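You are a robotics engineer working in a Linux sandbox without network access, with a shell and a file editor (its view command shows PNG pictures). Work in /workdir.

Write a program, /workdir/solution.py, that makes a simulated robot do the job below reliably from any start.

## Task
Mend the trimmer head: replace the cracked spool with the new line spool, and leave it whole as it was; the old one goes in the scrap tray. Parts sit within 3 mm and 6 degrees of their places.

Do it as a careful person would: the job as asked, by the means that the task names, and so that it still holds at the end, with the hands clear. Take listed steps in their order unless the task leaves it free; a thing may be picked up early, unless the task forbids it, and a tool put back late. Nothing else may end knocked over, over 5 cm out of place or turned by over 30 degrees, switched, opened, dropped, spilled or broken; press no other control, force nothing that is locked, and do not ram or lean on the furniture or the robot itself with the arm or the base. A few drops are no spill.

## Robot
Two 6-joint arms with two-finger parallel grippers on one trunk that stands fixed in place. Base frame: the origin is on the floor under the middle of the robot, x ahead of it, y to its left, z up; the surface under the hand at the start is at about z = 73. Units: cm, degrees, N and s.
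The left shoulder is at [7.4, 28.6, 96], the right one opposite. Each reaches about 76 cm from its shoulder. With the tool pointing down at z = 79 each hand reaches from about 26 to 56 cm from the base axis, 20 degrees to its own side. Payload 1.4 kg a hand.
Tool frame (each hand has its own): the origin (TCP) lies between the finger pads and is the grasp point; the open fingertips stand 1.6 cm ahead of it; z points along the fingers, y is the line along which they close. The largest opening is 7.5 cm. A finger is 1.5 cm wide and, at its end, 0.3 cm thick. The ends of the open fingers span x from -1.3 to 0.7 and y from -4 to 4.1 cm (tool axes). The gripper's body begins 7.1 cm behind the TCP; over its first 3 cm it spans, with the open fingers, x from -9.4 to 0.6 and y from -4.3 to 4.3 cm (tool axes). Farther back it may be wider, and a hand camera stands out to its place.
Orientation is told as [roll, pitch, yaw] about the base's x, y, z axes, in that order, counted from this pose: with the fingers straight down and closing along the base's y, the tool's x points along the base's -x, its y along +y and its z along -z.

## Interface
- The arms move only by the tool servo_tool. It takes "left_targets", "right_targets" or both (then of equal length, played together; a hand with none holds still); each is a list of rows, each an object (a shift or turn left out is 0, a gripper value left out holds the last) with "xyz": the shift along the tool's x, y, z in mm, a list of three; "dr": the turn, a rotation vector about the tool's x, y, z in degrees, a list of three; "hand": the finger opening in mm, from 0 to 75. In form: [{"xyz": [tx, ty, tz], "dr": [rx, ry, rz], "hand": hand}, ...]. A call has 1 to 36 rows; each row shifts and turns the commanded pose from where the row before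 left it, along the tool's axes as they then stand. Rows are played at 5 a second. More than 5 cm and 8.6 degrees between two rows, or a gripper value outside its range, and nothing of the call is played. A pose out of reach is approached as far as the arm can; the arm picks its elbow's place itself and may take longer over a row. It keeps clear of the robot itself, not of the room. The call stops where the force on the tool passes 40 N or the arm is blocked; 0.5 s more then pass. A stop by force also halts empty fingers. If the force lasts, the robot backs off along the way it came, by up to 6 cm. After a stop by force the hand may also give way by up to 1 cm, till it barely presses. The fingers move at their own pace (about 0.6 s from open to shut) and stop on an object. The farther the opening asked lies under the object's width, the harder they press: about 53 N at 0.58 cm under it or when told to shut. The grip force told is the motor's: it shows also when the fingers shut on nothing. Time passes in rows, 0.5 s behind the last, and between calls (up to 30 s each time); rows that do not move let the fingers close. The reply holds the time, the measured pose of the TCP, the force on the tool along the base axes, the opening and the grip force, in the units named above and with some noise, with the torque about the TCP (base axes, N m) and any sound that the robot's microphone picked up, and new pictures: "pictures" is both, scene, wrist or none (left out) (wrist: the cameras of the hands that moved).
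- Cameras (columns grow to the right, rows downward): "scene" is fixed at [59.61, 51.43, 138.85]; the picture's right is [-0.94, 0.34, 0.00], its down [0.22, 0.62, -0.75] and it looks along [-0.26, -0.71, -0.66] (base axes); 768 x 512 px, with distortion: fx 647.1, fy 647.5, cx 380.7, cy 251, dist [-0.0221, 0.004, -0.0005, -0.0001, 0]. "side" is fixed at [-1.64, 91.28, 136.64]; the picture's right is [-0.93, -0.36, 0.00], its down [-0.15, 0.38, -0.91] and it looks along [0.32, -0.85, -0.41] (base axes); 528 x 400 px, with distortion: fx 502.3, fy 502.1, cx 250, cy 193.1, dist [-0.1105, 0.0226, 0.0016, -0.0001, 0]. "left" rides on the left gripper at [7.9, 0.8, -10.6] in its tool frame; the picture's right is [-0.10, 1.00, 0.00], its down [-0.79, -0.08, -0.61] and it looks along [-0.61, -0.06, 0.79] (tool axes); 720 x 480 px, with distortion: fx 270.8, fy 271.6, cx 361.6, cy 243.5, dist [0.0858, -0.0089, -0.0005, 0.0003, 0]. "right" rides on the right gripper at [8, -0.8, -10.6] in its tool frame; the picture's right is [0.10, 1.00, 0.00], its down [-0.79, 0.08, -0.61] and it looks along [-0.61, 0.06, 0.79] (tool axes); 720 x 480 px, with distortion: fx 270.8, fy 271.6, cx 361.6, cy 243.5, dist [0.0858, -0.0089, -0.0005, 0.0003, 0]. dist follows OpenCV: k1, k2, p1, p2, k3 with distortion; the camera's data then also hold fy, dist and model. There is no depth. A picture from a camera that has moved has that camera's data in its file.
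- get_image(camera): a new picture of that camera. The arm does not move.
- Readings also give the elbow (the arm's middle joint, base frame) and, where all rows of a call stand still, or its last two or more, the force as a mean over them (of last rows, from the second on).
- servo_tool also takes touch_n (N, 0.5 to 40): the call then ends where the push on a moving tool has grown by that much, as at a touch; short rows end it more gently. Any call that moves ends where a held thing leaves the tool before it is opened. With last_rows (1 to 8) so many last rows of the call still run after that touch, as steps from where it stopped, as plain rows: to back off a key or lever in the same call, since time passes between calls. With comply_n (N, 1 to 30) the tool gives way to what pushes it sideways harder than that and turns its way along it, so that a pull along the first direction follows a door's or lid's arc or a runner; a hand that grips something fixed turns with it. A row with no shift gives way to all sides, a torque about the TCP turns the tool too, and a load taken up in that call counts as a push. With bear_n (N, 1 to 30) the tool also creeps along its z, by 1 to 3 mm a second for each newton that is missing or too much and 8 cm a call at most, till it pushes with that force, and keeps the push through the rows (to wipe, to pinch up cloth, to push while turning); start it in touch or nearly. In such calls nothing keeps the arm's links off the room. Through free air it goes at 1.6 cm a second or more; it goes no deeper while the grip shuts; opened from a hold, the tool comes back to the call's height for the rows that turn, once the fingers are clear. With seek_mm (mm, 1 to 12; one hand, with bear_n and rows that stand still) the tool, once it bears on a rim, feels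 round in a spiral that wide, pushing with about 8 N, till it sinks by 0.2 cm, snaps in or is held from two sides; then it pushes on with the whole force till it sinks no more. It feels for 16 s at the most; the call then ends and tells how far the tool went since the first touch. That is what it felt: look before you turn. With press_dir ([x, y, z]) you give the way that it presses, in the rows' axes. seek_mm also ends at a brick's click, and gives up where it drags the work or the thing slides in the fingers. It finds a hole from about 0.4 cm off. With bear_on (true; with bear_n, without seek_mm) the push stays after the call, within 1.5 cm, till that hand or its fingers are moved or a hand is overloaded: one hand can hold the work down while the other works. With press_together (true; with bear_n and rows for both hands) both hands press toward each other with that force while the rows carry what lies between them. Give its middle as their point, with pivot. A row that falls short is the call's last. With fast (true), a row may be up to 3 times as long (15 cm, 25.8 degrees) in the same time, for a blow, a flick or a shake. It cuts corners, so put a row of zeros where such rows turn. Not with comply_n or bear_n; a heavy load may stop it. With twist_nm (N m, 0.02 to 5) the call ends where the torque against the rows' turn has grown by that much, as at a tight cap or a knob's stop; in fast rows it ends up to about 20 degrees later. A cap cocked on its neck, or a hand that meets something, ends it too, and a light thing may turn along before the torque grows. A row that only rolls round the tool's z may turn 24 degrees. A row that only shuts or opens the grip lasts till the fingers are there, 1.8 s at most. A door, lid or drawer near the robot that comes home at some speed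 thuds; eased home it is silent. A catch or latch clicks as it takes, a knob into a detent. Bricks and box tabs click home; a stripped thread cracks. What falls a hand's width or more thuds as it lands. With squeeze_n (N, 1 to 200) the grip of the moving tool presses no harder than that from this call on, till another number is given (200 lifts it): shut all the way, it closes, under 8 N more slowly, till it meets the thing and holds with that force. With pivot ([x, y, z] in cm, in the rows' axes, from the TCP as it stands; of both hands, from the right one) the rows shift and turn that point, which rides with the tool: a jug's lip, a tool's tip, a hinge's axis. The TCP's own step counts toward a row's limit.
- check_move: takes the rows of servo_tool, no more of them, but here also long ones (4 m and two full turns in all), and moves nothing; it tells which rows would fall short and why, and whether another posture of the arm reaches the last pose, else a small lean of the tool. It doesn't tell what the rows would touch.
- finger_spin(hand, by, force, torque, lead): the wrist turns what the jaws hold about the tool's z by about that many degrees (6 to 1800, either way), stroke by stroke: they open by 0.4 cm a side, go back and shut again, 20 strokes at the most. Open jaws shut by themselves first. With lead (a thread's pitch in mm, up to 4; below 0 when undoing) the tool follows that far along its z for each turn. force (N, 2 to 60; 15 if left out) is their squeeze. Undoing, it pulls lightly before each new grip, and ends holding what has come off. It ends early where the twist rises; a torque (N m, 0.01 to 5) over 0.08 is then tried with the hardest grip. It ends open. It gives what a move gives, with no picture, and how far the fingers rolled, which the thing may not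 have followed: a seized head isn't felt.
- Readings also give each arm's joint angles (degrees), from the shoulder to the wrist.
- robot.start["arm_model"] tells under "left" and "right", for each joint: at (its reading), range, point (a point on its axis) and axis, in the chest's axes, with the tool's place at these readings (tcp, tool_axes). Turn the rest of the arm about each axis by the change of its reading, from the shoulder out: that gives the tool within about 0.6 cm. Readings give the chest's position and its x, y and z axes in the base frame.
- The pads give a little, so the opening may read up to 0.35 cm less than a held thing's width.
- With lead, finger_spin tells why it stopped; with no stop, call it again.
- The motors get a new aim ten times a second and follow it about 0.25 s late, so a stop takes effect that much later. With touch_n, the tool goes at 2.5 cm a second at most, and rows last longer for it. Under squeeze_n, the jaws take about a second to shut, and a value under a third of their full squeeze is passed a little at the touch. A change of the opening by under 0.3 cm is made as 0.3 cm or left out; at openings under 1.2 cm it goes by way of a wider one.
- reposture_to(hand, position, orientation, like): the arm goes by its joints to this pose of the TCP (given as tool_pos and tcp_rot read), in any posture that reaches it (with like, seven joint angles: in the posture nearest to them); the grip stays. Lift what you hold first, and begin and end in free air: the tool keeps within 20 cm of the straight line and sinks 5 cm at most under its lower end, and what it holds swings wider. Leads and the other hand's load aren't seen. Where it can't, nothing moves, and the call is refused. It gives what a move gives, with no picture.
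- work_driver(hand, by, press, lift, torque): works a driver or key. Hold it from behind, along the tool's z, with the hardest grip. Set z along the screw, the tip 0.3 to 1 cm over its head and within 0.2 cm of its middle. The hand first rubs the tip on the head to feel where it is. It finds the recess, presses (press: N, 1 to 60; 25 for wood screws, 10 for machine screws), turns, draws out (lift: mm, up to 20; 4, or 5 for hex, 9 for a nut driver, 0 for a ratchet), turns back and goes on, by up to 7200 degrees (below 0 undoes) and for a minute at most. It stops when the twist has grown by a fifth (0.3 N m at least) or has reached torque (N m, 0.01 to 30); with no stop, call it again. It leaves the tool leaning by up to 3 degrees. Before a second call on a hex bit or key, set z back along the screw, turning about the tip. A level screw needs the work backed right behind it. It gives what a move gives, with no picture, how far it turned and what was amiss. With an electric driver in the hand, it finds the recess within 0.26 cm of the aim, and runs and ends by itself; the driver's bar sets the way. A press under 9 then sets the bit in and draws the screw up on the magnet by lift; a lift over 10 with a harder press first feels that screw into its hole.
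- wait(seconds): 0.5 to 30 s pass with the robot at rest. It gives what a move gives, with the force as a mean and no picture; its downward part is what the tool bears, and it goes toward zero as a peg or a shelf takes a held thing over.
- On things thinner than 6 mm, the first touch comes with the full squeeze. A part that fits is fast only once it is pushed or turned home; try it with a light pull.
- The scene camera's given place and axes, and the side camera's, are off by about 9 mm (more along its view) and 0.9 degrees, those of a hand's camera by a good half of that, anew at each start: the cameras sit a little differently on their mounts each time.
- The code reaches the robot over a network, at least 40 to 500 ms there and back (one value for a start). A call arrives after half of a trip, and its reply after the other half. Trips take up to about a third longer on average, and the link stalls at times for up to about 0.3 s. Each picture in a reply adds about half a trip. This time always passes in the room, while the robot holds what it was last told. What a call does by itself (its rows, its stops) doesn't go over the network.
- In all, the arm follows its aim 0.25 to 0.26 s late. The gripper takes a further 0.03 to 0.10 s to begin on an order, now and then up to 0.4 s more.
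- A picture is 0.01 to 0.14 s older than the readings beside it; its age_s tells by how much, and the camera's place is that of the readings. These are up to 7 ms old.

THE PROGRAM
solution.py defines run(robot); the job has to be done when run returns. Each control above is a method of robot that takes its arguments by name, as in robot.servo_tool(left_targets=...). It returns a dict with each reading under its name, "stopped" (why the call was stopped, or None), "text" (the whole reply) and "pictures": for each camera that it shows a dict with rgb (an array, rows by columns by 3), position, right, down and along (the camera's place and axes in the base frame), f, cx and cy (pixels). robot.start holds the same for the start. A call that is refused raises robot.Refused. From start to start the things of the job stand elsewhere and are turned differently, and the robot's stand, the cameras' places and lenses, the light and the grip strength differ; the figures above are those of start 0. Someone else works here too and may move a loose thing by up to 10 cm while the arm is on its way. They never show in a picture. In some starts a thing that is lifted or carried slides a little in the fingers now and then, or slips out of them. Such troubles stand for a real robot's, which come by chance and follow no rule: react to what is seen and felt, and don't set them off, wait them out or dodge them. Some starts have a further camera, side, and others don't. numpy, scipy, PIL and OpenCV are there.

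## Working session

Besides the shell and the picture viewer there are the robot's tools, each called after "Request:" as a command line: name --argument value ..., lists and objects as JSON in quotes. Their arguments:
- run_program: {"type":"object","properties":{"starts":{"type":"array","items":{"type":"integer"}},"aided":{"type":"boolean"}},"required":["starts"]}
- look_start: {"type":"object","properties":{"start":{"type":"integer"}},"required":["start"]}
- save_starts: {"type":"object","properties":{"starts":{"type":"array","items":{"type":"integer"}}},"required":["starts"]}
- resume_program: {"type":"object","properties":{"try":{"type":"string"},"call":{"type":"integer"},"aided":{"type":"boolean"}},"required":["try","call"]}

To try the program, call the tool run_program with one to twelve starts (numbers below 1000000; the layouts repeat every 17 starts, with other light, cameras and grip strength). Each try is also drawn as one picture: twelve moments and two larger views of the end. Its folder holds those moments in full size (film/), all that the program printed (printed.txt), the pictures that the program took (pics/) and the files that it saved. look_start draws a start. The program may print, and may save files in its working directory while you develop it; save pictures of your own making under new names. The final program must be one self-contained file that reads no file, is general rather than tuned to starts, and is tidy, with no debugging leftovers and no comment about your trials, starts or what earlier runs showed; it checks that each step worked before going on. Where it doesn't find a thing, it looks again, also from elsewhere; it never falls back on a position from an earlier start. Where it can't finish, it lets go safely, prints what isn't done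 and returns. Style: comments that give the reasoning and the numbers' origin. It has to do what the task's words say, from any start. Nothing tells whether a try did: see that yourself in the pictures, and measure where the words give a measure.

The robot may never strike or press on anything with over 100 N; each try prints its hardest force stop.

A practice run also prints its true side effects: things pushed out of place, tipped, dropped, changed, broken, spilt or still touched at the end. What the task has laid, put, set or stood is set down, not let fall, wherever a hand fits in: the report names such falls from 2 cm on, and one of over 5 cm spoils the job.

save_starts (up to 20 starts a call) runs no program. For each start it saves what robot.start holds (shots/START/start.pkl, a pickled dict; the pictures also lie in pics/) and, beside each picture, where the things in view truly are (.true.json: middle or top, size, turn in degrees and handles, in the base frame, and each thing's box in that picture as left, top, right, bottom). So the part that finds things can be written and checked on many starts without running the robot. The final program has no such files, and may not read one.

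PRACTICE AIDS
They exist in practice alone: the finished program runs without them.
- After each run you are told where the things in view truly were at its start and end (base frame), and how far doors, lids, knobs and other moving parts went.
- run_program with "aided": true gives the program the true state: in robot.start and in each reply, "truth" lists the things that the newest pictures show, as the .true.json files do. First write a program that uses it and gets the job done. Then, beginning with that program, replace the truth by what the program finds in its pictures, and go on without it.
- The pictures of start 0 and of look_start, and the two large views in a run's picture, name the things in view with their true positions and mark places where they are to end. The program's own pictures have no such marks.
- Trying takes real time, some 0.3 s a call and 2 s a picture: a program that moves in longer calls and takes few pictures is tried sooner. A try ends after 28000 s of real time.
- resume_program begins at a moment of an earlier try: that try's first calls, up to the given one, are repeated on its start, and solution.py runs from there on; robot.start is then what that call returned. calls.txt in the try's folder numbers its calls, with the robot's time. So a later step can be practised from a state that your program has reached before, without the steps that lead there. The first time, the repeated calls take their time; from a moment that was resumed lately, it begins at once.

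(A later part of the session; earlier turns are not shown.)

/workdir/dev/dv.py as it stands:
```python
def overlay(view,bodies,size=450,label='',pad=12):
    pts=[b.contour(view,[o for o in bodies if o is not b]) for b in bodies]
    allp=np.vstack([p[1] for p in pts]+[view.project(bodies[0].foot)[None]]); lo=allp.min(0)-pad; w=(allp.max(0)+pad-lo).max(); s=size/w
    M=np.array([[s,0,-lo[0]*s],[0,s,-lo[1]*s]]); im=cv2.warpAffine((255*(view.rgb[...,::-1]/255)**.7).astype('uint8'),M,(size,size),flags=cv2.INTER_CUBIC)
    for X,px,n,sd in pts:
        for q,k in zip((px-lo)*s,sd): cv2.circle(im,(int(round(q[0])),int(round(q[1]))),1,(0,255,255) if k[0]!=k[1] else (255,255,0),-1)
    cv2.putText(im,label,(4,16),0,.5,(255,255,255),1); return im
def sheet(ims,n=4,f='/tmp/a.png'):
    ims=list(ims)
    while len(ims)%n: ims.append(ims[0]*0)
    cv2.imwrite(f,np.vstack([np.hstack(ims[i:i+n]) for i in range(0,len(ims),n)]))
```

```bash
cd /workdir/dev; cat p1_vision.py
```

```text
"""Mends a line trimmer's head: swaps its cracked spool for the new one and puts it together again.

The head is a stack, as its leaflet shows: housing, spool, bump knob and a cover that snaps on. Cover and knob
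are parked on the board, the cracked spool is set into the scrap tray, then new spool, knob and cover go in,
and the cover is pressed home and tried with a light pull.

The arms' readings are off by millimetres and degrees, which is more than the parts' play. All parts are round,
so their outlines are fitted to the hand cameras' pictures instead. A held part and the housing are fitted in
the same picture, so that the errors of arm and camera drop out of the distance between them.

Each step is chosen from the state that was last seen. A slip or a moved thing thus needs no plan of its own:
the robot looks again and goes on from there. Units are cm, degrees and N.
"""
from contextlib import suppress

import cv2
import numpy as np
from scipy.spatial.transform import Rotation, Slerp

# ---------------------------------------------------------------- the things

UP = np.array([0., 0., 1.])
BOARD_Z = 74.2  # the bench at about 73 plus the 1.2 cm board; each hand refines it from what stands there
TRAY_HALF = np.array([7.5, 6.25])  # the tray measures 15 x 12.5 x 2.8, with its floor 0.4 over the board
TRAY_RIM, TRAY_FLOOR = 2.8, .4
# The slab that carries the arms, measured in the pictures. It hides the near ground and is not to be hit.
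SLAB_LOW, SLAB_HIGH = np.array([-7.5, -44., 83.5]), np.array([16.5, 44., 88.])

# A tone is (log red/green, log green/blue, log brightness): light and colour cast only shift it. TONES gives
# each material as the cameras show it, less the board's wood. Shadows make brightness the least sure of the three.
WOOD, GREEN, RED, BLUE, LINE, PALE, GREY, BLACK, STEEL, FINGER, DULL, HIDDEN = range(12)
TONES = np.array([[0, 0, 0], [-.35, .03, -.15], [.7, -.2, -.2], [-.55, -.7, -.2], [.6, .35, -.45],
                  [-.17, -.22, .2], [-.2, -.33, -.3], [-.16, -.25, -1.], [-.18, -.25, .2], [0, 0, -.7]])
TONE_SPREAD = np.array([.08, .08, .4])
BOARD_TONE = np.array([.23, .39, 4.7])  # the wood's own tone; a camera's cast shifts its ratios by about 0.1
# The colour classes that each material may show. Shade can be much bluer than the light: it turns wood DULL,
# which grey things are in warm light, and it turns the housing's grey to blue.
CLASSES = {WOOD: (WOOD, DULL), GREEN: (GREEN,), RED: (RED,), BLUE: (BLUE,), LINE: (RED,), PALE: (GREY, DULL),
           **dict.fromkeys((GREY, BLACK, STEEL), (GREY, DULL, BLUE, BLACK))}
MAY_SHOW = np.array([np.isin(range(HIDDEN + 1), shown) for shown in CLASSES.values()])


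def spool_outline(body, line):
    """Two flanges with the wound line between them, and the hub on top."""
    return [(.94, 0, body), (4, 0, body), (4, .35, body), (3.8, .35, line), (3.8, 2.1, body), (4, 2.1, body),
            (4, 2.37, body), (1.57, 2.37, body), (1.57, 4.1, body), (.94, 4.1, body), (.94, 0, body)]


# Each part's section, measured in close pictures: (radius, height, material from here to the next corner).
OUTLINES = {name: np.array(line, float) for name, line in {
    'housing': [(0, 0, GREY), (6.8, 0, GREY), (6.8, 1.36, GREY), (6.55, 1.67, GREY), (2, 1.67, BLACK),
                (2, 3.02, BLACK), (5.05, 3.02, BLACK), (5.05, 5.3, BLACK), (4.6, 5.3, BLACK), (4.6, 6.4, BLACK),
                (4.4, 6.4, BLACK), (4.4, 3.35, BLACK), (.83, 3.35, BLACK), (.83, 5.95, STEEL), (0, 5.95, STEEL)],
    'cover': [(4.8, 0, GREEN), (5.1, 0, GREEN), (5.1, 1.12, GREEN), (4.95, 1.33, GREEN), (2.88, 1.33, GREEN),
              (2.88, 2.7, GREEN), (2.47, 2.7, GREEN), (2.47, 1.1, GREEN), (4.8, 1.1, GREEN), (4.8, 0, GREEN)],
    'knob': [(0, 0, RED), (2.8, 0, RED), (2.8, .2, RED), (2.4, .2, RED), (2.4, 3.04, RED), (1.9, 3.6, RED),
             (0, 3.6, RED)],
    'new spool': spool_outline(BLUE, LINE),
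    'cracked spool': spool_outline(PALE, PALE)}.items()}
# The height of each part's foot over the housing's when it sits in its place.
SEAT = {'housing': 0., 'cracked spool': 3.42, 'new spool': 3.42, 'knob': 5.8, 'cover': 5.4}
# Colours, radius and height of the widest face, by which each part is first spotted.
DISCS = {'housing': (CLASSES[GREY] + (RED,), 6.8, 1.), 'cover': ((GREEN,), 5.1, .9), 'knob': ((RED,), 2.8, 1.6),
         'new spool': ((BLUE,), 4., 2.4), 'cracked spool': (CLASSES[PALE], 4., 2.4)}

# A finger's silhouette as the hand's camera sees it (tool axes, y counted from the pad), scaled to the
# gripper's data: 1.5 cm wide, with its tip 1.6 cm ahead of the TCP.
FINGERTIP = np.array([(-1.03, 0, 1.), (-.8, 0, 1.18), (-.61, 0, 1.42), (-.33, 0, 1.54), (-.04, 0, 1.6),
                      (.33, 0, 1.54), (.66, .02, 1.5), (.66, .24, 1.48), (.63, .31, 1.3), (.62, .37, 1.07),
                      (.63, .45, .52), (.64, .53, .03), (.61, .62, -.36), (.6, .7, -.8), (.6, .81, -1.21)])
FINGER_ROOT = np.array([(.65, .9, -1.5), (-3.4, 0, -1.5), (.65, 0, -1.5), (.65, 3.5, -4.8), (-9.4, 0, -6.5),
                        (.65, 3.5, -7), (-4, 0, -7)])


# ---------------------------------------------------------------- geometry

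def unit(v):
    return v / np.linalg.norm(v, axis=-1, keepdims=True)


def angle(a, b):
    return np.degrees(np.arccos(np.clip(a @ b, -1, 1)))


def apart(a, b):
    """Distance in the first two coordinates: of places on the level, of tones whatever their brightness."""
    return np.linalg.norm(a[..., :2] - b[..., :2], axis=-1)


def turn_onto(a, b):
    """The smallest rotation that takes direction a to direction b."""
    return Rotation.from_rotvec(np.cross(a, b) / np.sinc(angle(a, b) / 180)).as_matrix()


def about(axis, degrees):
    """Rotation matrices about one of the base's axes (0, 1, 2), for one angle or an array of them."""
    vectors = np.asarray(degrees, float)[..., None] * np.eye(3)[axis]
    return Rotation.from_rotvec(vectors.reshape(-1, 3), degrees=True).as_matrix().reshape(vectors.shape + (3,))


def frame_of(axis):
    """Some right-handed frame with this axis as its z."""
    x = unit(np.cross([0., 1., 0.] if abs(axis[1]) < .9 else [1., 0., 0.], axis))
    return np.column_stack([x, np.cross(axis, x), axis])


def ring(middle, radius, count):
    a = np.linspace(0, 2 * np.pi, count, endpoint=False)
    return middle + radius * np.column_stack([np.cos(a), np.sin(a), 0 * a])


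def level_grid(step):
    """Points of all the ground that the arms can reach, as rows along y and columns along x."""
    return np.stack(np.meshgrid(np.arange(-15, 80, step), np.arange(-70, 75, step)), -1)


def at_height(xy, z):
    xy = np.asarray(xy, float)[..., :2]
    return np.concatenate([xy, np.full(xy.shape[:-1] + (1,), float(z))], -1)


def from_slab(points):
    return apart(points, points[..., :2].clip(SLAB_LOW[:2], SLAB_HIGH[:2]))


def behind_slab(eye, points):
    """Whether the slab, taken 1 cm larger for the errors of the eye's place, is in the way to each point."""
    ray = points - eye + 1e-9
    near, far = (SLAB_LOW - 1 - eye) / ray, (SLAB_HIGH + [1, 1, 0] - eye) / ray
    enter, leave = np.minimum(near, far).max(-1), np.maximum(near, far).min(-1)
    return (enter < leave) & (enter < 1) & (leave > 0)


# ---------------------------------------------------------------- seeing

def tone(rgb):
    log = np.log(rgb + 8.)  # the 8 keeps the grain of dark pixels from swinging the ratios
    return np.stack([log[..., 0] - log[..., 1], log[..., 1] - log[..., 2], np.log(rgb.mean(-1) + 8.)], -1)


class View:
    """A picture with its camera model. hand is the Hand that took it, or None for a fixed camera."""

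    def __init__(self, pic, hand=None):
        self.hand = hand
        self.rgb = np.asarray(pic['rgb'], np.float32)
        self.pos = np.array(pic['position'], float)
        self.axes = np.array([pic['right'], pic['down'], pic['along']], float)
        self.f = np.array([pic['f'], pic.get('fy', pic['f'])], float)
        self.centre = np.array([pic['cx'], pic['cy']], float)
        self.dist = np.array(pic.get('dist', np.zeros(5)), float)
        self.clear = np.ones(self.rgb.shape[:2], np.uint8)
        self._colours = None

    @property
    def floor(self):
        return self.hand.floor if self.hand else BOARD_Z

    def swing(self, turn, pivot):
        self.pos, self.axes = pivot + turn @ (self.pos - pivot), self.axes @ turn.T

    def _warp(self, q):
        """OpenCV's distortion. The radius is capped just beyond the corners, lest far points fold back in."""
        k1, k2, p1, p2, k3 = self.dist
        x, y = q[..., 0], q[..., 1]
        r = np.minimum(x * x + y * y, 3.)
        g = 1 + r * (k1 + r * (k2 + r * k3))
        return np.stack([x * g + 2 * p1 * x * y + p2 * (r + 2 * x * x),
                         y * g + p1 * (r + 2 * y * y) + 2 * p2 * x * y], -1)

    def project(self, points):
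        c = (points - self.pos) @ self.axes.T
        return self._warp(c[..., :2] / np.maximum(c[..., 2:], 1e-3)) * self.f + self.centre

    def rays(self, px):
        seen = (px - self.centre) / self.f
        q = seen.copy()
        for _ in range(8):
            q += .85 * (seen - self._warp(q))
        return unit(np.concatenate([q, np.ones_like(q[..., :1])], -1) @ self.axes)

    def sample(self, px, image):
        px = np.clip(px, -9, 9999).astype(np.float32)
        return cv2.remap(image, px[..., 0], px[..., 1], cv2.INTER_LINEAR)

    def pixel(self, px, image):
        h, w = self.clear.shape
        i = np.rint(np.clip(px, 0, [w - 1, h - 1])).astype(int)
        return image[i[..., 1], i[..., 0]]

    def shows(self, px, points):
        """Which points lie in the picture, neither behind the fingers nor behind the slab."""
        inside = (px > 2).all(-1) & (px < np.array(self.clear.shape[::-1]) - 3).all(-1)
        return inside & (self.pixel(px, self.clear) > 0) & ~behind_slab(self.pos, points)

    def hide_fingers(self, tcp, R, opening):
        """Masks both fingers, and all below the row where the gripper's own parts begin to fill the picture."""
        for side in (1, -1):
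            for shape in (np.vstack([FINGERTIP, FINGER_ROOT[:3]]), FINGER_ROOT):
                px = self.project(tcp + (shape + [0, opening / 2, 0]) * [1, side, 1] @ R.T)
                cv2.fillConvexPoly(self.clear, cv2.convexHull(np.rint(px).astype(np.int32)), 0)
        self.clear[int(self.project(tcp + R @ [.65, 0, -4.])[1]):] = 0
        self.clear = cv2.erode(self.clear, np.ones((5, 5), np.uint8))

    def board_tone(self, tones):
        """The commonest colour of the ground in front of the robot among those near BOARD_TONE. The bench is
        greyer and other wood is redder, each by 0.2 or more."""
        ground = at_height(level_grid(1.5)[15:-8, 12:52], BOARD_Z)
        px = self.project(ground)
        t = self.pixel(px, tones)[self.shows(px, ground)]
        t = np.vstack([t[t[:, 2] > np.log(40)], BOARD_TONE])  # darker pixels have no telling colour
        some = t[::len(t) // 300 + 1]
        crowd = (apart(some[:, None], some) < .05).sum(1)
        wood = some[(crowd * np.exp(-(apart(some, BOARD_TONE) / .12) ** 2)).argmax()]
        return np.median(t[apart(t, wood) < .07], 0)

    def colours(self):
        """Each pixel's colour class, judged against the board so that the camera's cast drops out.
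        The borders lie between the materials' TONES."""
        if self._colours is None:
            tones = tone(cv2.GaussianBlur(self.rgb, (0, 0), 1.2))
            u, v, light = np.moveaxis(tones - self.board_tone(tones), -1, 0)
            warmth, redness = u + v, u - .6 * v
            plain = np.abs(redness) < .12
            tests = {BLUE: (warmth < -.75) & (redness < .3), RED: (redness > .27) & (warmth > -.3),
                     GREEN: redness < np.where(warmth > -.55, -.17, -.3), WOOD: plain & (warmth > -.17),
                     BLACK: light < -.85, DULL: plain & (warmth > -.38)}
            self._colours = np.select(list(tests.values()), list(tests), GREY)
        return self._colours

    def colour_at(self, points):
        px = self.project(points)
        return np.where(self.shows(px, points), self.pixel(px, self.colours()), HIDDEN)


class Body:
    """One round part, or the housing with the parts seated in it: the middle of its foot and its axis."""

    def __init__(self, names, foot, axis=UP):
        self.names, self.foot, self.axis = list(names), np.array(foot, float), np.array(axis, float)
        self.name = self.names[0]
        lines = [OUTLINES[n] + [0, SEAT[n] - SEAT[self.name], 0] for n in self.names]
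        self.faces = np.vstack([np.hstack([line[:-1, :2], line[1:, :2], line[:-1, 2:]]) for line in lines])
        self.radius, self.height = self.faces[:, :2].max(0)

    def cast(self, origin, rays):
        """Distance and material at which each ray first meets a face. Every face is taken as a cone."""
        F = frame_of(self.axis)
        o, d = (origin - self.foot) @ F, (rays @ F)[..., None, :]
        r0, z0, r1, z1, material = self.faces.T
        z1 = np.where(np.abs(z1 - z0) < 1e-3, z0 + 1e-3, z1)
        k = (r1 - r0) / (z1 - z0)
        m, n = r0 + k * (o[2] - z0), k * d[..., 2]
        a = d[..., 0] ** 2 + d[..., 1] ** 2 - n * n + 1e-12
        b = o[0] * d[..., 0] + o[1] * d[..., 1] - m * n
        disc = b * b - a * (o[0] ** 2 + o[1] ** 2 - m * m)
        root, best = np.sqrt(np.maximum(disc, 0)), np.full(a.shape, np.inf)
        for t in ((-b - root) / a, (-b + root) / a):
            s = (o[2] + t * d[..., 2] - z0) / (z1 - z0)
            best = np.minimum(best, np.where((disc > 0) & (t > 0) & (s >= 0) & (s <= 1), t, np.inf))
        depth = best.min(-1)
        return depth, np.where(np.isfinite(depth), material[best.argmin(-1)], WOOD).astype(int)

    def contour(self, view, others):
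        """The visible edges: points, their pixels and normals, and the material due on either side."""
        F = frame_of(self.axis)
        o = (view.pos - self.foot) @ F
        scale, off_axis = view.f[0] / np.linalg.norm(o), np.hypot(*o[:2])
        points, tangents = [], []
        for r, z, r1, z1, _ in self.faces:
            if r > 0:  # each corner of the section is a circle, sampled about every 3 pixels
                circle = ring(0, 1, int(np.clip(2 * r * scale, 24, 120)))
                points.append(r * circle + z * UP)
                tangents.append(np.cross(UP, circle))
            if r == r1 and abs(z1 - z) > .9 and off_axis > r:  # a wall shows two straight flanks
                h = np.linspace(z, z1, int(3 * abs(z1 - z)) + 2)[1:-1]
                for a in np.arctan2(o[1], o[0]) + np.array([-1, 1]) * np.arccos(r / off_axis):
                    points.append([r * np.cos(a), r * np.sin(a), 0] + h[:, None] * UP)
                    tangents.append(np.tile(UP, (len(h), 1)))
        X = np.vstack(points) @ F.T + self.foot
        px = view.project(X)
        normal = unit(view.project(X + .01 * np.vstack(tangents) @ F.T) - px + 1e-9)[:, ::-1] * [1, -1]
        spots = px[:, None] + np.array([-2.5, -.15, .15, 2.5])[:, None] * normal[:, None]
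        rays = view.rays(np.clip(spots, -50, 2 * view.centre + 50))
        rays = np.concatenate([rays, unit(X - view.pos)[:, None]], 1)
        depth, material = self.cast(view.pos, rays)
        for other in others:
            d, m = other.cast(view.pos, rays)
            depth, material = np.minimum(depth, d), np.where(d < depth, m, material)
        # An edge is of use if nothing hides it and no other change of material lies within the lens's blur.
        keep = (depth[:, 4] > np.linalg.norm(X - view.pos, axis=1) - .04) & view.shows(spots, X[:, None]).all(1)
        keep &= (material[:, 0] == material[:, 1]) & (material[:, 2] == material[:, 3])
        return X[keep], px[keep], normal[keep], material[keep][:, 1:3]


def edge_response(view, px, normal, sides, reach):
    """How much of the expected step in tone there is along each normal, in half pixels up to reach."""
    t = np.arange(-2 * reach - 6, 2 * reach + 7) / 2
    line = px[:, None] + t[:, None] * normal[:, None]
    along = (normal[:, ::-1] * [-1, 1])[:, None]
    rgb = sum(view.sample(line + k * along, view.rgb) for k in (-1, 0, 1)) / 3
    crease = sides[:, 0] == sides[:, 1]
    step = TONES[sides[:, 1]] - TONES[sides[:, 0]] + 1e-3 * crease[:, None]
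    w = step / TONE_SPREAD ** 2
    tones = tone(rgb)
    change = (tones[:, 8:-4] + tones[:, 9:-3] - tones[:, 4:-8] - tones[:, 3:-9]) / 2
    rise = np.einsum('ntc,nc->nt', change, w / (w * step).sum(1, keepdims=True)) * ~crease[:, None]
    # Only shading tells a crease, or the pale spool from steel, and it may go either way.
    shading = np.abs(change[..., 2]) / TONE_SPREAD[2] * (crease | (sides == PALE).any(1))[:, None]
    # Glare bleaches a colour, but leaves it brighter than the black housing.
    glare = .4 * change[..., 2] * np.diff(-1. * (sides == BLACK))
    return t[6:-6], np.maximum.reduce([rise, shading, glare]), rgb


def trust(sides):
    """The weight of an edge. A crease counts less than a change of colour, but not on the pale spool,
    which has little else."""
    return np.where((sides[:, 0] == sides[:, 1]) & (sides[:, 0] != PALE), .3, 1)


def find_edges(view, px, normal, sides, reach):
    """Offset in pixels of the real edge along each normal, and the weight that it deserves."""
    t, response, rgb = edge_response(view, px, normal, sides, reach)
    rows = np.arange(len(px))
    response = response * ((response >= np.roll(response, 1, 1)) & (response >= np.roll(response, -1, 1)))
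    response[:, [0, -1]] = 0
    i = (response * np.exp(-(t / reach) ** 2)).argmax(1)
    # The fraction of a pixel comes from the mix of channels that best ignores shading on both sides.
    local = rgb[rows[:, None], i[:, None] + np.arange(13)].astype(float)
    A, B = local[:, 1:3].mean(1), local[:, 10:12].mean(1)
    cov = 9 * np.eye(3) + .05 * (A[:, :, None] * A[:, None] + B[:, :, None] * B[:, None])
    signal = np.einsum('ntc,nc->nt', local, np.linalg.solve(cov, (B - A)[..., None])[..., 0])
    slope = np.maximum(signal[:, 2:] - signal[:, :-2], 0) ** 2 + 1e-12
    offset = t[i] + (slope * (np.arange(11) - 5) / 2).sum(1) / slope.sum(1)
    # A tenth of the expected step may be grain; four tenths is a sure edge.
    return offset, np.clip((response[rows, i] - .1) / .3, 0, 1) * trust(sides)


def edge_jacobian(view, X, px, normal, moves):
    """How many pixels each edge point goes along its normal for a unit of each move."""
    return np.column_stack([((view.project(X + 1e-3 * m) - px) * normal).sum(1) / 1e-3 for m in moves])


def robust_step(J, offset, weight, slack, prior, gone):
    """Least squares that lets go of edges over slack pixels off. Neighbouring edge points err
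    together, so each counts as if it were good to 1.5 px only."""
    move = np.zeros(J.shape[1])
    for _ in range(6):
        w = weight / (1 + ((offset - J @ move) / slack) ** 2) / 1.5 ** 2
        move = np.linalg.solve(J.T @ (J * w[:, None]) + prior, J.T @ (w * offset) - prior @ gone)
    return move


def slide(view, body, others, reach):
    """Shifts the body by up to reach pixels, and nearer or farther, to where its outline meets the most edges."""
    X, px, normal, sides = body.contour(view, others)
    if len(X) < 20:
        return
    t, response, _ = edge_response(view, px, normal, sides, 2 * reach)
    response = np.minimum(response, .7) * trust(sides)[:, None]
    sight = X.mean(0) - view.pos
    across = np.arange(-reach, reach + .1) / view.f[0]
    grid = np.stack(np.meshgrid(across, across, np.linspace(-.006, .006, 7) * reach), -1).reshape(-1, 3)
    grid = grid @ frame_of(unit(sight)).T * np.linalg.norm(sight)
    shift = grid @ edge_jacobian(view, X, px, normal, np.eye(3)).T
    i = np.clip(np.rint(2 * (shift - t[0])), 0, len(t) - 1).astype(int)
    body.foot = body.foot + grid[response[np.arange(len(X)), i].sum(1).argmax()]


def fit(view, body, others, shift, tilt, reach):
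    """Moves the body onto its edges in the picture. shift (cm), tilt (degrees) and reach (pixels) say how far
    off it may be. Returns the share of its outline that was found within a pixel: over 0.6 for a right fit in
    fair light, and under 0.5 for a wrong one."""
    prior = np.diag(1 / np.r_[np.broadcast_to(shift, 3), np.radians([tilt, tilt])] ** 2)
    foot, axis = body.foot.copy(), body.axis.copy()
    slide(view, body, others, reach)
    for span, slack in ((5, 2.), (4, 1.2), (3, .8), (2, .5), (2, .5)):
        X, px, normal, sides = body.contour(view, others)
        if len(X) < 20:
            return 0.
        offset, weight = find_edges(view, px, normal, sides, span)
        F = frame_of(body.axis)[:, :2]
        J = edge_jacobian(view, X, px, normal, [*np.eye(3), *(np.cross(e, X - body.foot) for e in F.T)])
        gone = np.r_[body.foot - foot, np.cross(axis, body.axis) @ F]
        move = robust_step(J, offset, weight, slack, prior, gone)
        body.foot = body.foot + move[:3]
        body.axis = Rotation.from_rotvec(F @ move[3:]).apply(body.axis)
    border = trust(sides) == 1
    return ((weight > .3) & (np.abs(offset - J @ move) < 1))[border].sum() / max(border.sum(), 40)


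def colour_match(view, body, others):
    """The share of the body's visible surface that has the colour it should have, and the share of
    the body that is in view."""
    middle = body.foot + body.axis * body.height / 2
    g = np.linspace(-1, 1, 31) * np.hypot(body.radius, body.height / 2)
    points = middle + np.stack(np.meshgrid(g, g, [0]), -1).reshape(-1, 3) @ frame_of(unit(middle - view.pos)).T
    rays = unit(points - view.pos)
    depth, due = body.cast(view.pos, rays)
    seen, on_body = view.colour_at(points), np.isfinite(depth)
    visible = on_body & (seen != HIDDEN)
    for other in others:
        visible &= other.cast(view.pos, rays)[0] > depth
    right = MAY_SHOW[due, seen] & visible
    return right.sum() / max(visible.sum(), 10), visible.sum() / max(on_body.sum(), 1)


def total(image, kernel):
    """The sum under the kernel, at each place of the image."""
    return cv2.filter2D(image.astype(np.float32), -1, kernel.astype(np.float32), borderType=cv2.BORDER_CONSTANT)


def in_sight(view, points, others):
    """Which of these points the picture shows, with none of the bodies in the way."""
    shown = view.shows(view.project(points), points)
    rays = unit(points - view.pos)
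    for other in others:
        miss = np.linalg.norm(np.cross(rays, other.foot - view.pos), axis=-1)
        close = shown & (miss < other.radius + other.height)
        shown[close] = np.isinf(other.cast(view.pos, rays[close])[0])
    return shown


def likely_places(view, names, others):
    """The feet of up to three discs of the right colour and size, for a body that stands on the board.
    The picture is laid flat at the height of the body's widest face, where that face is a circle."""
    colours, radius, height = DISCS[names[0]]
    widest = radius
    if names[1:] and names[-1] == 'cover':  # the closed head is told by its top, which has the plainer colours
        colours, radius, height = (GREEN, RED), DISCS['cover'][1], SEAT['cover'] + 1.3
    step = .4
    grid = level_grid(step)
    points = at_height(grid, view.floor + height)
    shown = in_sight(view, points, others)
    seen = np.where(shown, view.colour_at(points), HIDDEN)

    def share(mask, inner, outer):
        r = np.hypot(*np.meshgrid(*[np.arange(-outer // step, outer // step + 1) * step] * 2))
        kernel = (r >= inner) & (r <= outer)
        return total(mask, kernel) / np.maximum(total(shown, kernel), .35 * kernel.sum())

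    # The colour should fill the disc and end at its edge. Wood round it tells it from the leaflet's drawings.
    mine = np.isin(seen, colours)
    inside = share(mine, 0, radius)
    score = inside - share(mine, radius + .2, radius + 1.7) + .5 * share(seen == WOOD, widest + .5, widest + 3.5)
    score[inside < .4] = 0
    places = []
    while len(places) < 3 and score.max() > .5:
        xy = grid.reshape(-1, 2)[score.argmax()]
        places.append(at_height(xy, view.floor))
        score[apart(grid, xy) < radius / 2] = 0
    return places


def find_tray(view, others):
    """(score, middle, yaw) of the best rim-sized rectangle with edges all round, wood beside it and none in it.
    Bare steel has no colour of its own, so this goes by shape, in the picture laid flat at the rim's height."""
    step = .45
    grid = level_grid(step)
    rim = at_height(grid, view.floor + TRAY_RIM)
    shown = in_sight(view, rim, others)
    wood = (view.colour_at(rim) == WOOD) & shown
    light = view.sample(view.project(rim), cv2.GaussianBlur(tone(view.rgb)[..., 2], (0, 0), .8))
    slope = np.stack(np.gradient(light)[::-1], -1)
    offsets = np.stack(np.meshgrid(*[np.arange(-26, 27) * step] * 2), -1)

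    def share(count, kernel):
        return count / np.maximum(total(shown, kernel), .6 * kernel.sum())

    def best_at(yaw):
        axes = about(2, yaw)[:2, :2]
        q = np.abs(offsets @ axes) - TRAY_HALF
        d = q.max(-1)
        line = (np.abs(d + .1) < step / 2) & (q.min(-1) < -1.3)  # the rim without its rounded corners
        across, on_rim = np.abs(slope @ axes), 0
        for k in (0, 1):  # an edge counts if brightness changes by 5 % across this side and little along it
            edge = cv2.dilate(((across[..., k] - 2 * across[..., 1 - k]) / .05).clip(0, 1), np.ones((2, 2)))
            on_rim = on_rim + total(edge * shown, line & (q.argmax(-1) == k))
        # The tray may stand at the board's corner, so wood is asked for beside one long and one short side only.
        beside = [(d > 0) & (d < 1.2) & (q[..., k] < -1.3) for k in (0, 1)]
        on_board = np.minimum(*[share(total(wood, strip), strip) for strip in beside]).clip(0, .6) / .6
        score = share(on_rim, line) * np.sqrt(on_board) - 4 * total(wood, d < -.3) / (d < -.3).sum()
        return score.max(), grid.reshape(-1, 2)[score.argmax()], yaw

    coarse = max((best_at(yaw) for yaw in range(-90, 90, 6)), key=lambda found: found[0])
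    return max((coarse, best_at(coarse[2] - 2), best_at(coarse[2] + 2)), key=lambda found: found[0])


def finger_shift(view, tcp, R, opening):
    """Where the fingertips show in the picture against where they should (tool axes), and the share of their
    outline that was found. This is the error of the camera's mount as far as it bears on a grip."""
    k = np.arange(0, len(FINGERTIP) - 1, 1 / 3) + 1 / 6
    along = np.diff(FINGERTIP, axis=0)[k.astype(int)]
    points = FINGERTIP[k.astype(int)] + (k % 1)[:, None] * along + [0, opening / 2, 0]
    points, along = np.vstack([points, points * [1, -1, 1]]) @ R.T, np.vstack([along, along * [-1, 1, -1]]) @ R.T
    roll = np.cross(view.axes[2], points)
    sides = np.tile([FINGER, WOOD], (len(points), 1))

    def outline(shift):
        X = tcp + points + shift[:3] + shift[3] * roll
        px = view.project(X)
        return X, px, unit(view.project(X + .01 * along) - px)[:, ::-1] * [1, -1]

    # The mount is off by about 5 mm and half a degree, so a search over 2 cm covers it.
    light = cv2.GaussianBlur(tone(view.rgb)[..., 2], (0, 0), .8)
    across = np.arange(-2, 2.01, .1)
    grid = np.stack(np.meshgrid(across, across, np.arange(-2, 2.1, .25)), -1).reshape(-1, 3) @ view.axes
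    px, normal = view.project(tcp + points[::2] + grid[:, None]), outline(np.zeros(4))[2][::2]
    contrast = view.sample(px + 1.5 * normal, light) - view.sample(px - 1.5 * normal, light)
    shift = np.r_[grid[np.clip(contrast, -.1, .3).mean(1).argmax()], 0]
    for span, slack in ((4, 1.5), (3, .8), (2, .5), (2, .5)):
        X, px, normal = outline(shift)
        offset, weight = find_edges(view, px, normal, sides, span)
        J = edge_jacobian(view, X, px, normal, [*np.eye(3), roll])
        move = robust_step(J, offset, weight, slack, np.diag([1, 1, 1, 1e4]), shift)
        shift = shift + move
    return shift[:3] @ R, np.mean((weight > .3) & (np.abs(offset - J @ move) < .8))
```

```bash
cd /workdir/dev; cat p2_hand.py; cat build.sh final.sh; cat lg.py; ls /workdir /workdir/runs | tail -30
```

```text
# ---------------------------------------------------------------- one arm

DOWN = np.diag([-1., 1., -1.])  # the tool's axes at roll, pitch and yaw 0
# The arm's build, from robot.start['arm_model']: the wrist in tool axes, the shoulder as (radius, height) from
# the arm's upright axis, the links' lengths, and how far the wrist may bend and twist.
WRIST = np.array([-4.3, 0., -16.65])
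SHOULDER, UPPER_ARM, FOREARM, LAST_LINK = (2., 96.), 26.4, 25.2, 7.4
MOST_BEND, MOST_TWIST = 102., 95.
EYE = np.array([8., 0., -10.6])  # the hand's camera in tool axes, from its data

PAD = 1.  # a part is held this far ahead of the TCP, as neck and hub are only 1.4 and 1.7 cm high
# Per part: the height of the grip over its foot (cover's neck, knob's wall, spool's hub), its width there, and
# the opening to come in with. That leaves about 1 cm a side, and at a hub it stays inside the housing's rim.
GRIPS = {'cover': (2.18, 5.72, 7.5), 'knob': (1.6, 4.75, 7.2),
         'new spool': (3.22, 3.13, 5.6), 'cracked spool': (3.22, 3.13, 5.6)}
WIDE_OPEN = 7.5


class Setback(Exception):
    """A step did not go as planned; the job goes on from what a new look shows."""


class Slip(Setback):
    """The fingers have lost their part."""

    def __init__(self, part):
        super().__init__(f'the {part.name} slipped from the fingers')
        self.part = part


class GiveUp(Exception):
    """The job cannot be finished."""


class Hand:
    """One arm with its gripper and camera."""

    def __init__(self, robot, side):
        self.robot, self.side = robot, side
        self.base = np.array(robot.start['arm_model'][side]['point'][0][:2])
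        self.level, self.levelled = np.eye(3), False  # the tool's true tilt against its reading
        self.floor = BOARD_Z  # the board's height as this arm reads it
        self.mount, self.mount_score = np.zeros(3), 0.
        self.held = None  # the part in the fingers, in tool axes
        self.gripped_as = None  # the tool's orientation when it took the part
        self.resting = False
        self.read(robot.start)

    def read(self, reply):
        self.tcp = np.array(reply[self.side + '_tool_pos'], float)
        self.reading = Rotation.from_euler('xyz', reply[self.side + '_tcp_rot'], degrees=True).as_matrix() @ DOWN
        self.opening = reply[self.side + '_opening']
        self.force = np.array(reply[self.side + '_contact_force'], float)

    def bearing(self, point):
        """The direction of a point from the arm's upright axis."""
        return np.degrees(np.arctan2(point[..., 1] - self.base[1], point[..., 0] - self.base[0]))

    def around(self, bearing, radius, z):
        return at_height(self.base, z) + radius * about(2, bearing)[:, 0]

    def correction(self, tcp):
        """The tilt's error lies in the joints beyond the first, so it swings round with the arm."""
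        turn = about(2, self.bearing(tcp))
        return turn @ self.level @ turn.T

    @property
    def R(self):
        """The tool's true axes, as well as they are known."""
        return self.correction(self.tcp) @ self.reading

    def twist(self, tcp, R):
        """The tool's yaw against the arm's bearing."""
        return (np.degrees(np.arctan2(-R[..., 0, 1], R[..., 1, 1])) - self.bearing(tcp) + 180) % 360 - 180

    def reaches(self, tcp, R, spare):
        """Whether the arm would get to these poses even if they lay spare cm farther out. Seen from the side
        it is a plane chain of three links, the last of which leans as the tool does."""
        wrist = tcp + R @ WRIST
        out = wrist[..., :2] - self.base
        pitch = np.arctan2((R[..., :2, 2] * unit(out)).sum(-1), -R[..., 2, 2])
        r = np.linalg.norm(out, axis=-1) + spare - SHOULDER[0] - LAST_LINK * np.sin(pitch)
        z = wrist[..., 2] - SHOULDER[1] + LAST_LINK * np.cos(pitch)
        d = np.hypot(r, z)
        cosine = (d * d + FOREARM ** 2 - UPPER_ARM ** 2) / (2 * d * FOREARM)
        bend = 180 - np.degrees(pitch + np.arctan2(r, z) + np.arccos(np.clip(cosine, -1, 1)))
        return (d > 15) & (d < UPPER_ARM + FOREARM) & (bend < MOST_BEND) & (abs(self.twist(wrist, R)) < MOST_TWIST)

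    def strain(self, tcp, R):
        """A cost for poses far from the arm's easiest: 1 for a lean of 12 degrees or a twist of 45."""
        return (np.degrees(np.arccos(-R[..., 2, 2].clip(-1, 1))) / 12) ** 2 + (self.twist(tcp, R) / 45) ** 2

    @staticmethod
    def outline(opening):
        """Corners of the fingers, the gripper's body and the camera (tool axes), from the gripper's data."""
        w = opening / 2
        half = np.array([(0, w + .3, 1.3), (.6, w + 1, -1.5), (-3.4, w + .5, -1.5), (.6, w + 3.3, -5),
                         (-5, w + 2, -5), (-9.4, 4.3, -6.5), (-9.4, 0, -6.5),
                         (6, 2.5, -8.8), (10, 2.5, -8.8), (10, 2.5, -12.5)])
        return np.vstack([half, half * [1, -1, 1]])

    def corners(self):
        """The outline as it is now, with the load's lower rim."""
        load = [self.held.foot + ring(0, self.held.radius, 8) @ frame_of(self.held.axis).T] if self.held else []
        return np.vstack([self.outline(self.opening), *load])

    def hold(self, body):
        self.held = Body(body.names, (body.foot - self.tcp) @ self.R, body.axis @ self.R)

    def carried(self):
        """The held part in the base frame."""
        return Body(self.held.names, self.tcp + self.R @ self.held.foot, self.R @ self.held.axis)

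    def upright(self, turn):
        """The orientation that holds the load upright, turned by so much since the grip."""
        return about(2, turn) @ turn_onto(self.gripped_as @ self.held.axis, UP) @ self.gripped_as

    def view(self):
        """A picture of the hand's camera, its pose mended by what is known of the hand's errors."""
        view = View(self.robot.get_image(camera=self.side)['pictures'][self.side], self)
        # The dark fingers show badly against some grounds, so the mount is measured anew till they show well.
        if self.opening > 7 and self.mount_score < .75:
            shift, score = finger_shift(view, self.tcp, self.reading, self.opening)
            if score > self.mount_score:
                self.mount, self.mount_score = shift, score
        view.pos -= self.reading @ self.mount
        view.swing(self.correction(self.tcp), self.tcp)
        view.hide_fingers(self.tcp, self.R, self.opening)
        return view

    def would_show(self, tcp, R, points):
        """The share of the points that the camera would show from each of these poses. Fingers and load
        hide the same part of the picture wherever the hand is, so the present view is taken into tool axes."""
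        view = self.view()
        view.pos, view.axes = (view.pos - self.tcp) @ self.R, view.axes @ self.R
        shown = in_sight(view, (points - tcp[..., None, :]) @ R, [self.held] if self.held else [])
        return (shown & ~behind_slab((tcp + R @ view.pos)[..., None, :], points)).mean(-1)

    def level_by(self, view, body):
        """Takes a body that stands upright as the plumb line for the hand and for this picture."""
        swing, turn = turn_onto(body.axis, UP), about(2, self.bearing(self.tcp))
        self.level, self.levelled = turn.T @ swing @ turn @ self.level, True
        view.swing(swing, self.tcp)
        body.foot, body.axis = self.tcp + swing @ (body.foot - self.tcp), UP

    def play(self, rows, **options):
        """Plays rows. True if they ended at the touch that was asked for."""
        try:
            reply = self.robot.servo_tool(**{self.side + '_targets': rows}, **options)
        except self.robot.Refused as refusal:
            raise Setback(f'a move was refused: {refusal}') from refusal
        self.read(reply)
        self.resting = False
        stopped = reply['stopped'] or ''
        # The pads give by 0.35 cm at most, so fingers that are 0.6 cm closer than the part is wide are empty.
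        if self.held and ('left the tool' in stopped or self.opening < GRIPS[self.held.name][1] - .6):
            part, self.held = self.carried(), None
            raise Slip(part)
        if stopped and not ('touch_n' in options and 'as much as was asked' in stopped):
            raise Setback(stopped)
        return bool(stopped)

    def follow(self, poses, step=3.):
        """Goes through true poses in rows of step cm and 6 degrees at most; a row's limits are 5 and 8.6."""
        rows, tcp, R = [], self.tcp, self.reading
        for goal, axes in poses:
            turn = Rotation.from_matrix(R.T @ self.correction(goal).T @ axes).as_rotvec(degrees=True)
            n = int(max(np.linalg.norm(goal - tcp) / step, np.linalg.norm(turn) / 6)) + 1
            for _ in range(n):
                rows.append({'xyz': (10 * (goal - tcp) @ R / n).tolist(), 'dr': (turn / n).tolist()})
                R = R @ Rotation.from_rotvec(turn / n, degrees=True).as_matrix()
            tcp = goal
        rows.append({})  # a still row lets the arm catch up before a picture is taken
        for i in range(0, len(rows), 36):
            self.play(rows[i:i + 36])
        if np.linalg.norm(self.tcp - tcp) > 3:  # the soft joints account for 1 cm or so
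            raise Setback(f'the {self.side} hand fell short of its aim')

    def move(self, tcp, R, step=1.):
        self.follow([(tcp, R)], step)

    def bring_foot(self, foot, turn, step=1.):
        """Moves straight till the load stands upright with its foot there."""
        R = self.upright(turn)
        self.move(foot - R @ self.held.foot, R, step)

    def shift(self, dz, step=.25, **options):
        """Straight up or down with no correction sideways, so that a guided part is not forced."""
        n = min(int(abs(dz) / step) + 1, 36)
        return self.play([{'xyz': (10 * dz * self.reading[2] / n).tolist()}] * n, **options)

    def lower(self, depth, force=6):
        """Down by depth at most. True if something bears the hand or its load. 6 N is just over what the
        joints' friction adds to the reading on a slow, straight way."""
        return self.shift(-depth, touch_n=force)

    def close(self, squeeze):
        self.play([{'hand': 0}] + [{}] * 3, squeeze_n=squeeze)

    def open(self, width):
        self.held = None
        if abs(self.opening - width) > .3:  # the gripper makes no smaller change
            self.play([{'hand': 10 * width}, {}])

    def arc(self, tcp, R, bulge):
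        """Poses on the way to (tcp, R) round the arm's own axis, which keeps them all in reach."""
        ends = np.array([(self.bearing(p), apart(p, self.base), p[2]) for p in (self.tcp, tcp)])
        turns = Rotation.from_matrix(about(2, -ends[:, 0]) @ np.array([self.R, R]))
        s = np.linspace(0, 1, int(np.linalg.norm(tcp - self.tcp) / 2.4) + 2)
        way = ends[0] + s[:, None] * (ends[1] - ends[0])
        way[:, 1] += bulge * np.sin(np.pi * s)
        return np.array([self.around(*p) for p in way]), about(2, way[:, 0]) @ Slerp([0, 1], turns)(s).as_matrix()
cd /workdir/dev; cat p1_vision.py p2_hand.py p3_job.py dbg.py > ../solution.py; python -m py_compile ../solution.py && rm -rf ../__pycache__
cd /workdir/dev; cat p1_vision.py p2_hand.py p3_job.py | grep -v "^ *trace(" > ../solution.py; python -m py_compile ../solution.py && rm -rf ../__pycache__; grep -n "trace" ../solution.py; awk 'length>120{print FILENAME": "FNR" "length}' ../solution.py; python -m pyflakes ../solution.py 2>/dev/null
import pickle,glob,sys,cv2,numpy as np
exec(open('/workdir/dev/p1_vision.py').read()); exec(open('/workdir/dev/dv.py').read())
np.set_printoptions(precision=2,suppress=True,linewidth=190)
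def load(r): return pickle.load(open(glob.glob(f'/workdir/runs/*{r}/log.pkl')[0] if '_' in str(r) else glob.glob(f'/workdir/runs/{int(r):03d}_*/log.pkl')[0],'rb'))
class H: pass
def mkview(L,d):
    p=L[d['id']]; v=View(dict(rgb=cv2.imdecode(p[1],1)[...,::-1],position=d['pos'],right=d['axes'][0],down=d['axes'][1],along=d['axes'][2],f=d['f'][0],fy=d['f'][1],cx=d['centre'][0],cy=d['centre'][1],dist=d['dist']))
    v.clear=np.unpackbits(p[2]).reshape(v.clear.shape); v.truth=p[3]
    if d['hand']: v.hand=H(); v.hand.side,v.hand.tcp,v.hand.R,v.hand.opening,v.hand.floor=d['hand']
    return v
PAL=np.array([[60,140,200],[0,200,0],[0,0,255],[255,0,0],[0,0,0],[0,0,0],[128,128,128],[0,0,0],[0,0,0],[0,0,0],[110,150,170]],np.uint8)
def full(v,bodies=(),label='',classes=False):
    im=PAL[v.colours()].copy() if classes else (255*(v.rgb[...,::-1]/255)**.7).astype('uint8').copy()
    im[v.clear==0]=im[v.clear==0]//2+np.uint8([60,0,60])
    for b in bodies:
        for q in b.contour(v,[o for o in bodies if o is not b])[1]: cv2.circle(im,tuple(np.rint(q).astype(int).tolist()),0,(0,255,255),-1)
    cv2.putText(im,label,(4,16),0,.6,(255,255,255),2); return cv2.resize(im,(720,480))
if __name__=='__main__':
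    L=load(sys.argv[1]); ims=[]; mode=sys.argv[2]
    for i in map(int,sys.argv[3:]):
        e=L[i]; v=mkview(L,e[1]); B=[Body(*e[2])]+[Body(*o) for o in e[3]] if e[0]!='tray' else []
        if mode=='z': ims.append(overlay(v,B[:1]+[b for b in B[1:] if np.linalg.norm((b.foot-B[0].foot)[:2])<6],400,str(i)))
        else:
            ims.append(full(v,B,str(i)))
            if mode=='c': ims.append(full(v,B,str(i),True))
    sheet(ims,4 if mode=='z' else 2)
033_start166
033_start167
033_start168
033_start169
033_start181
033_start198
034_start170
034_start171
034_start172
034_start173
034_start174
034_start175
034_start176
034_start177
034_start178
034_start179
034_start180
034_start182
035_start300
035_start301
035_start302
035_start303
035_start304
035_start305
035_start306
035_start307
035_start308
035_start309
035_start310
035_start311
```

```bash
cd /workdir/dev; sh build.sh; cat ../runs/035_start304/printed.txt; ls ../runs/035_start304 ../runs/035_start304/pics | head -80
```

```text
Setback: no hand reaches the cracked spool and a place for it.
Giving up, as no hand reaches the cracked spool and a place for it.
Not done: the cracked spool is not in the scrap tray; the new spool is not fitted; the knob is not fitted; the cover is not fitted; the cover is not known to be fast.
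../runs/035_start304:
calls.txt
film
film.png
pics
printed.txt
solution.py

../runs/035_start304/pics:
000_left.json
000_left.png
000_right.json
000_right.png
000_scene.json
000_scene.png
000_side.json
000_side.png
001_left.json
001_left.png
002_right.json
002_right.png
003_scene.json
003_scene.png
004_side.json
004_side.png
005_right.json
005_right.png
009_right.json
009_right.png
012_right.json
012_right.png
015_right.json
015_right.png
024_right.json
024_right.png
027_right.json
027_right.png
036_right.json
036_right.png
040_right.json
040_right.png
044_right.json
044_right.png
052_right.json
052_right.png
056_right.json
056_right.png
064_right.json
064_right.png
070_left.json
070_left.png
073_left.json
073_left.png
082_left.json
082_left.png
083_left.json
083_left.png
086_left.json
086_left.png
089_left.json
089_left.png
097_left.json
097_left.png
098_left.json
098_left.png
101_left.json
101_left.png
102_left.json
102_left.png
105_left.json
105_left.png
106_left.json
106_left.png
108_left.json
108_left.png
109_left.json
109_left.png
111_left.json
111_left.png
112_left.json
```

Request:
run_program --starts '[304,300]'

```text
start 304: the program ran to its end; ended at 286 s after 186 calls; force stops 0; side effects: none; picture: runs/036_start304/film.png
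truly, at the start (base frame, cm): trimmer head middle [45.8, 0.3, 77.4], turned -107.0 degrees; new line spool middle [57.9, -24.2, 76.2], turned -37.0 degrees; bump knob middle [45.8, 0.3, 81.8], turned -107.0 degrees; head cover middle [45.8, 0.3, 81.0], turned -107.0 degrees; scrap tray top [57.5, 25.4, 74.6], turned 92.0 degrees; trimmer head board middle [50.7, 3.2, 73.6], turned -88.0 degrees; scrap tray middle [57.5, 25.4, 75.6], turned -88.0 degrees
truly, at the end (base frame, cm): trimmer head middle [45.8, 0.3, 77.4], turned -107.0 degrees; new line spool middle [45.8, 0.2, 79.6], turned -17.0 degrees; bump knob middle [45.8, 0.2, 81.8], turned -108.0 degrees; head cover middle [45.8, 0.3, 81.0], turned -107.0 degrees; cracked spool middle [57.1, 25.3, 76.6], turned -87.0 degrees; scrap tray top [57.5, 25.4, 74.6], turned 92.0 degrees
113 Setback: the knob was not where it had been.
186 The head is mended and the old spool is in the tray.

start 300: the program ran to its end; ended at 280 s after 175 calls; force stops 0; side effects: none; picture: runs/036_start300/film.png
truly, at the start (base frame, cm): trimmer head middle [23.7, 21.3, 77.4], turned -34.0 degrees; new line spool middle [38.0, 15.3, 76.2], turned -60.0 degrees; bump knob middle [23.8, 21.3, 81.8], turned -35.0 degrees; head cover middle [23.7, 21.3, 81.0], turned -34.0 degrees; scrap tray top [12.5, 49.0, 74.6], turned 134.0 degrees; trimmer head leaflet middle [39.0, 54.0, 86.3], turned -48.0 degrees; trimmer head board middle [22.2, 28.1, 73.6], turned -46.0 degrees; scrap tray middle [12.5, 49.0, 75.6], turned -46.0 degrees
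truly, at the end (base frame, cm): trimmer head middle [23.8, 21.1, 77.4], turned -34.0 degrees; new line spool middle [23.9, 21.1, 79.6], turned -90.0 degrees; bump knob middle [23.8, 21.1, 81.8], turned -35.0 degrees; head cover middle [23.8, 21.1, 81.0], turned -35.0 degrees; cracked spool middle [10.8, 50.7, 76.6], turned 55.0 degrees; scrap tray top [12.5, 49.0, 74.6], turned 134.0 degrees; trimmer head leaflet middle [40.0, 54.5, 86.3], turned -48.0 degrees; scrap tray middle [12.5, 49.0, 75.6], turned -46.0 degrees; trimmer head board middle [22.2, 28.1, 73.6], turned -46.0 degrees
175 The head is mended and the old spool is in the tray.
```

```bash
cd /workdir/runs/035_start304; ls pics | grep png | tail -n +24 | tr '\n' ' '; sed -n 80,115p calls.txt | cut -c1-200; cat pics/097_left.json
```

```text
083_left.png 086_left.png 089_left.png 097_left.png 098_left.png 101_left.png 102_left.png 105_left.png 106_left.png 108_left.png 109_left.png 111_left.png 112_left.png 115_left.png 116_right.png 120_right.png 121_right.png 124_right.png 125_right.png 127_right.png 128_right.png 131_right.png 132_right.png 134_right.png 80 124.6 s get_image
81 128.8 s get_image
82 132.5 s servo_tool
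83 132.5 s get_image
84 134.0 s get_image
85 136.1 s servo_tool
86 136.1 s get_image
87 137.2 s get_image
88 139.9 s servo_tool
89 140.0 s get_image
90 141.0 s get_image
91 143.1 s servo_tool
92 143.2 s get_image
93 144.4 s get_image
94 146.9 s servo_tool
95 146.9 s get_image
96 148.7 s get_image
97 154.0 s servo_tool
98 161.2 s servo_tool
99 161.2 s get_image
100 162.5 s get_image
101 165.9 s servo_tool
102 166.1 s get_image
103 166.8 s get_image
104 168.9 s servo_tool
105 169.0 s get_image
106 169.9 s get_image
107 172.8 s servo_tool
108 172.9 s get_image
109 174.1 s get_image
110 178.2 s servo_tool
111 178.3 s get_image
112 186.9 s servo_tool
{"position": [46.61, 28.21, 90.98], "right": [0.2667, 0.9637, 0.0081], "down": [0.5409, -0.1567, 0.8263], "along": [0.7977, -0.216, -0.5631], "f": 270.8, "cx": 361.6, "cy": 243.5, "fy": 271.6, "dist": [0.0858, -0.0089, -0.0005, 0.0003, 0], "model": "radial", "age_s": 0.029}
```

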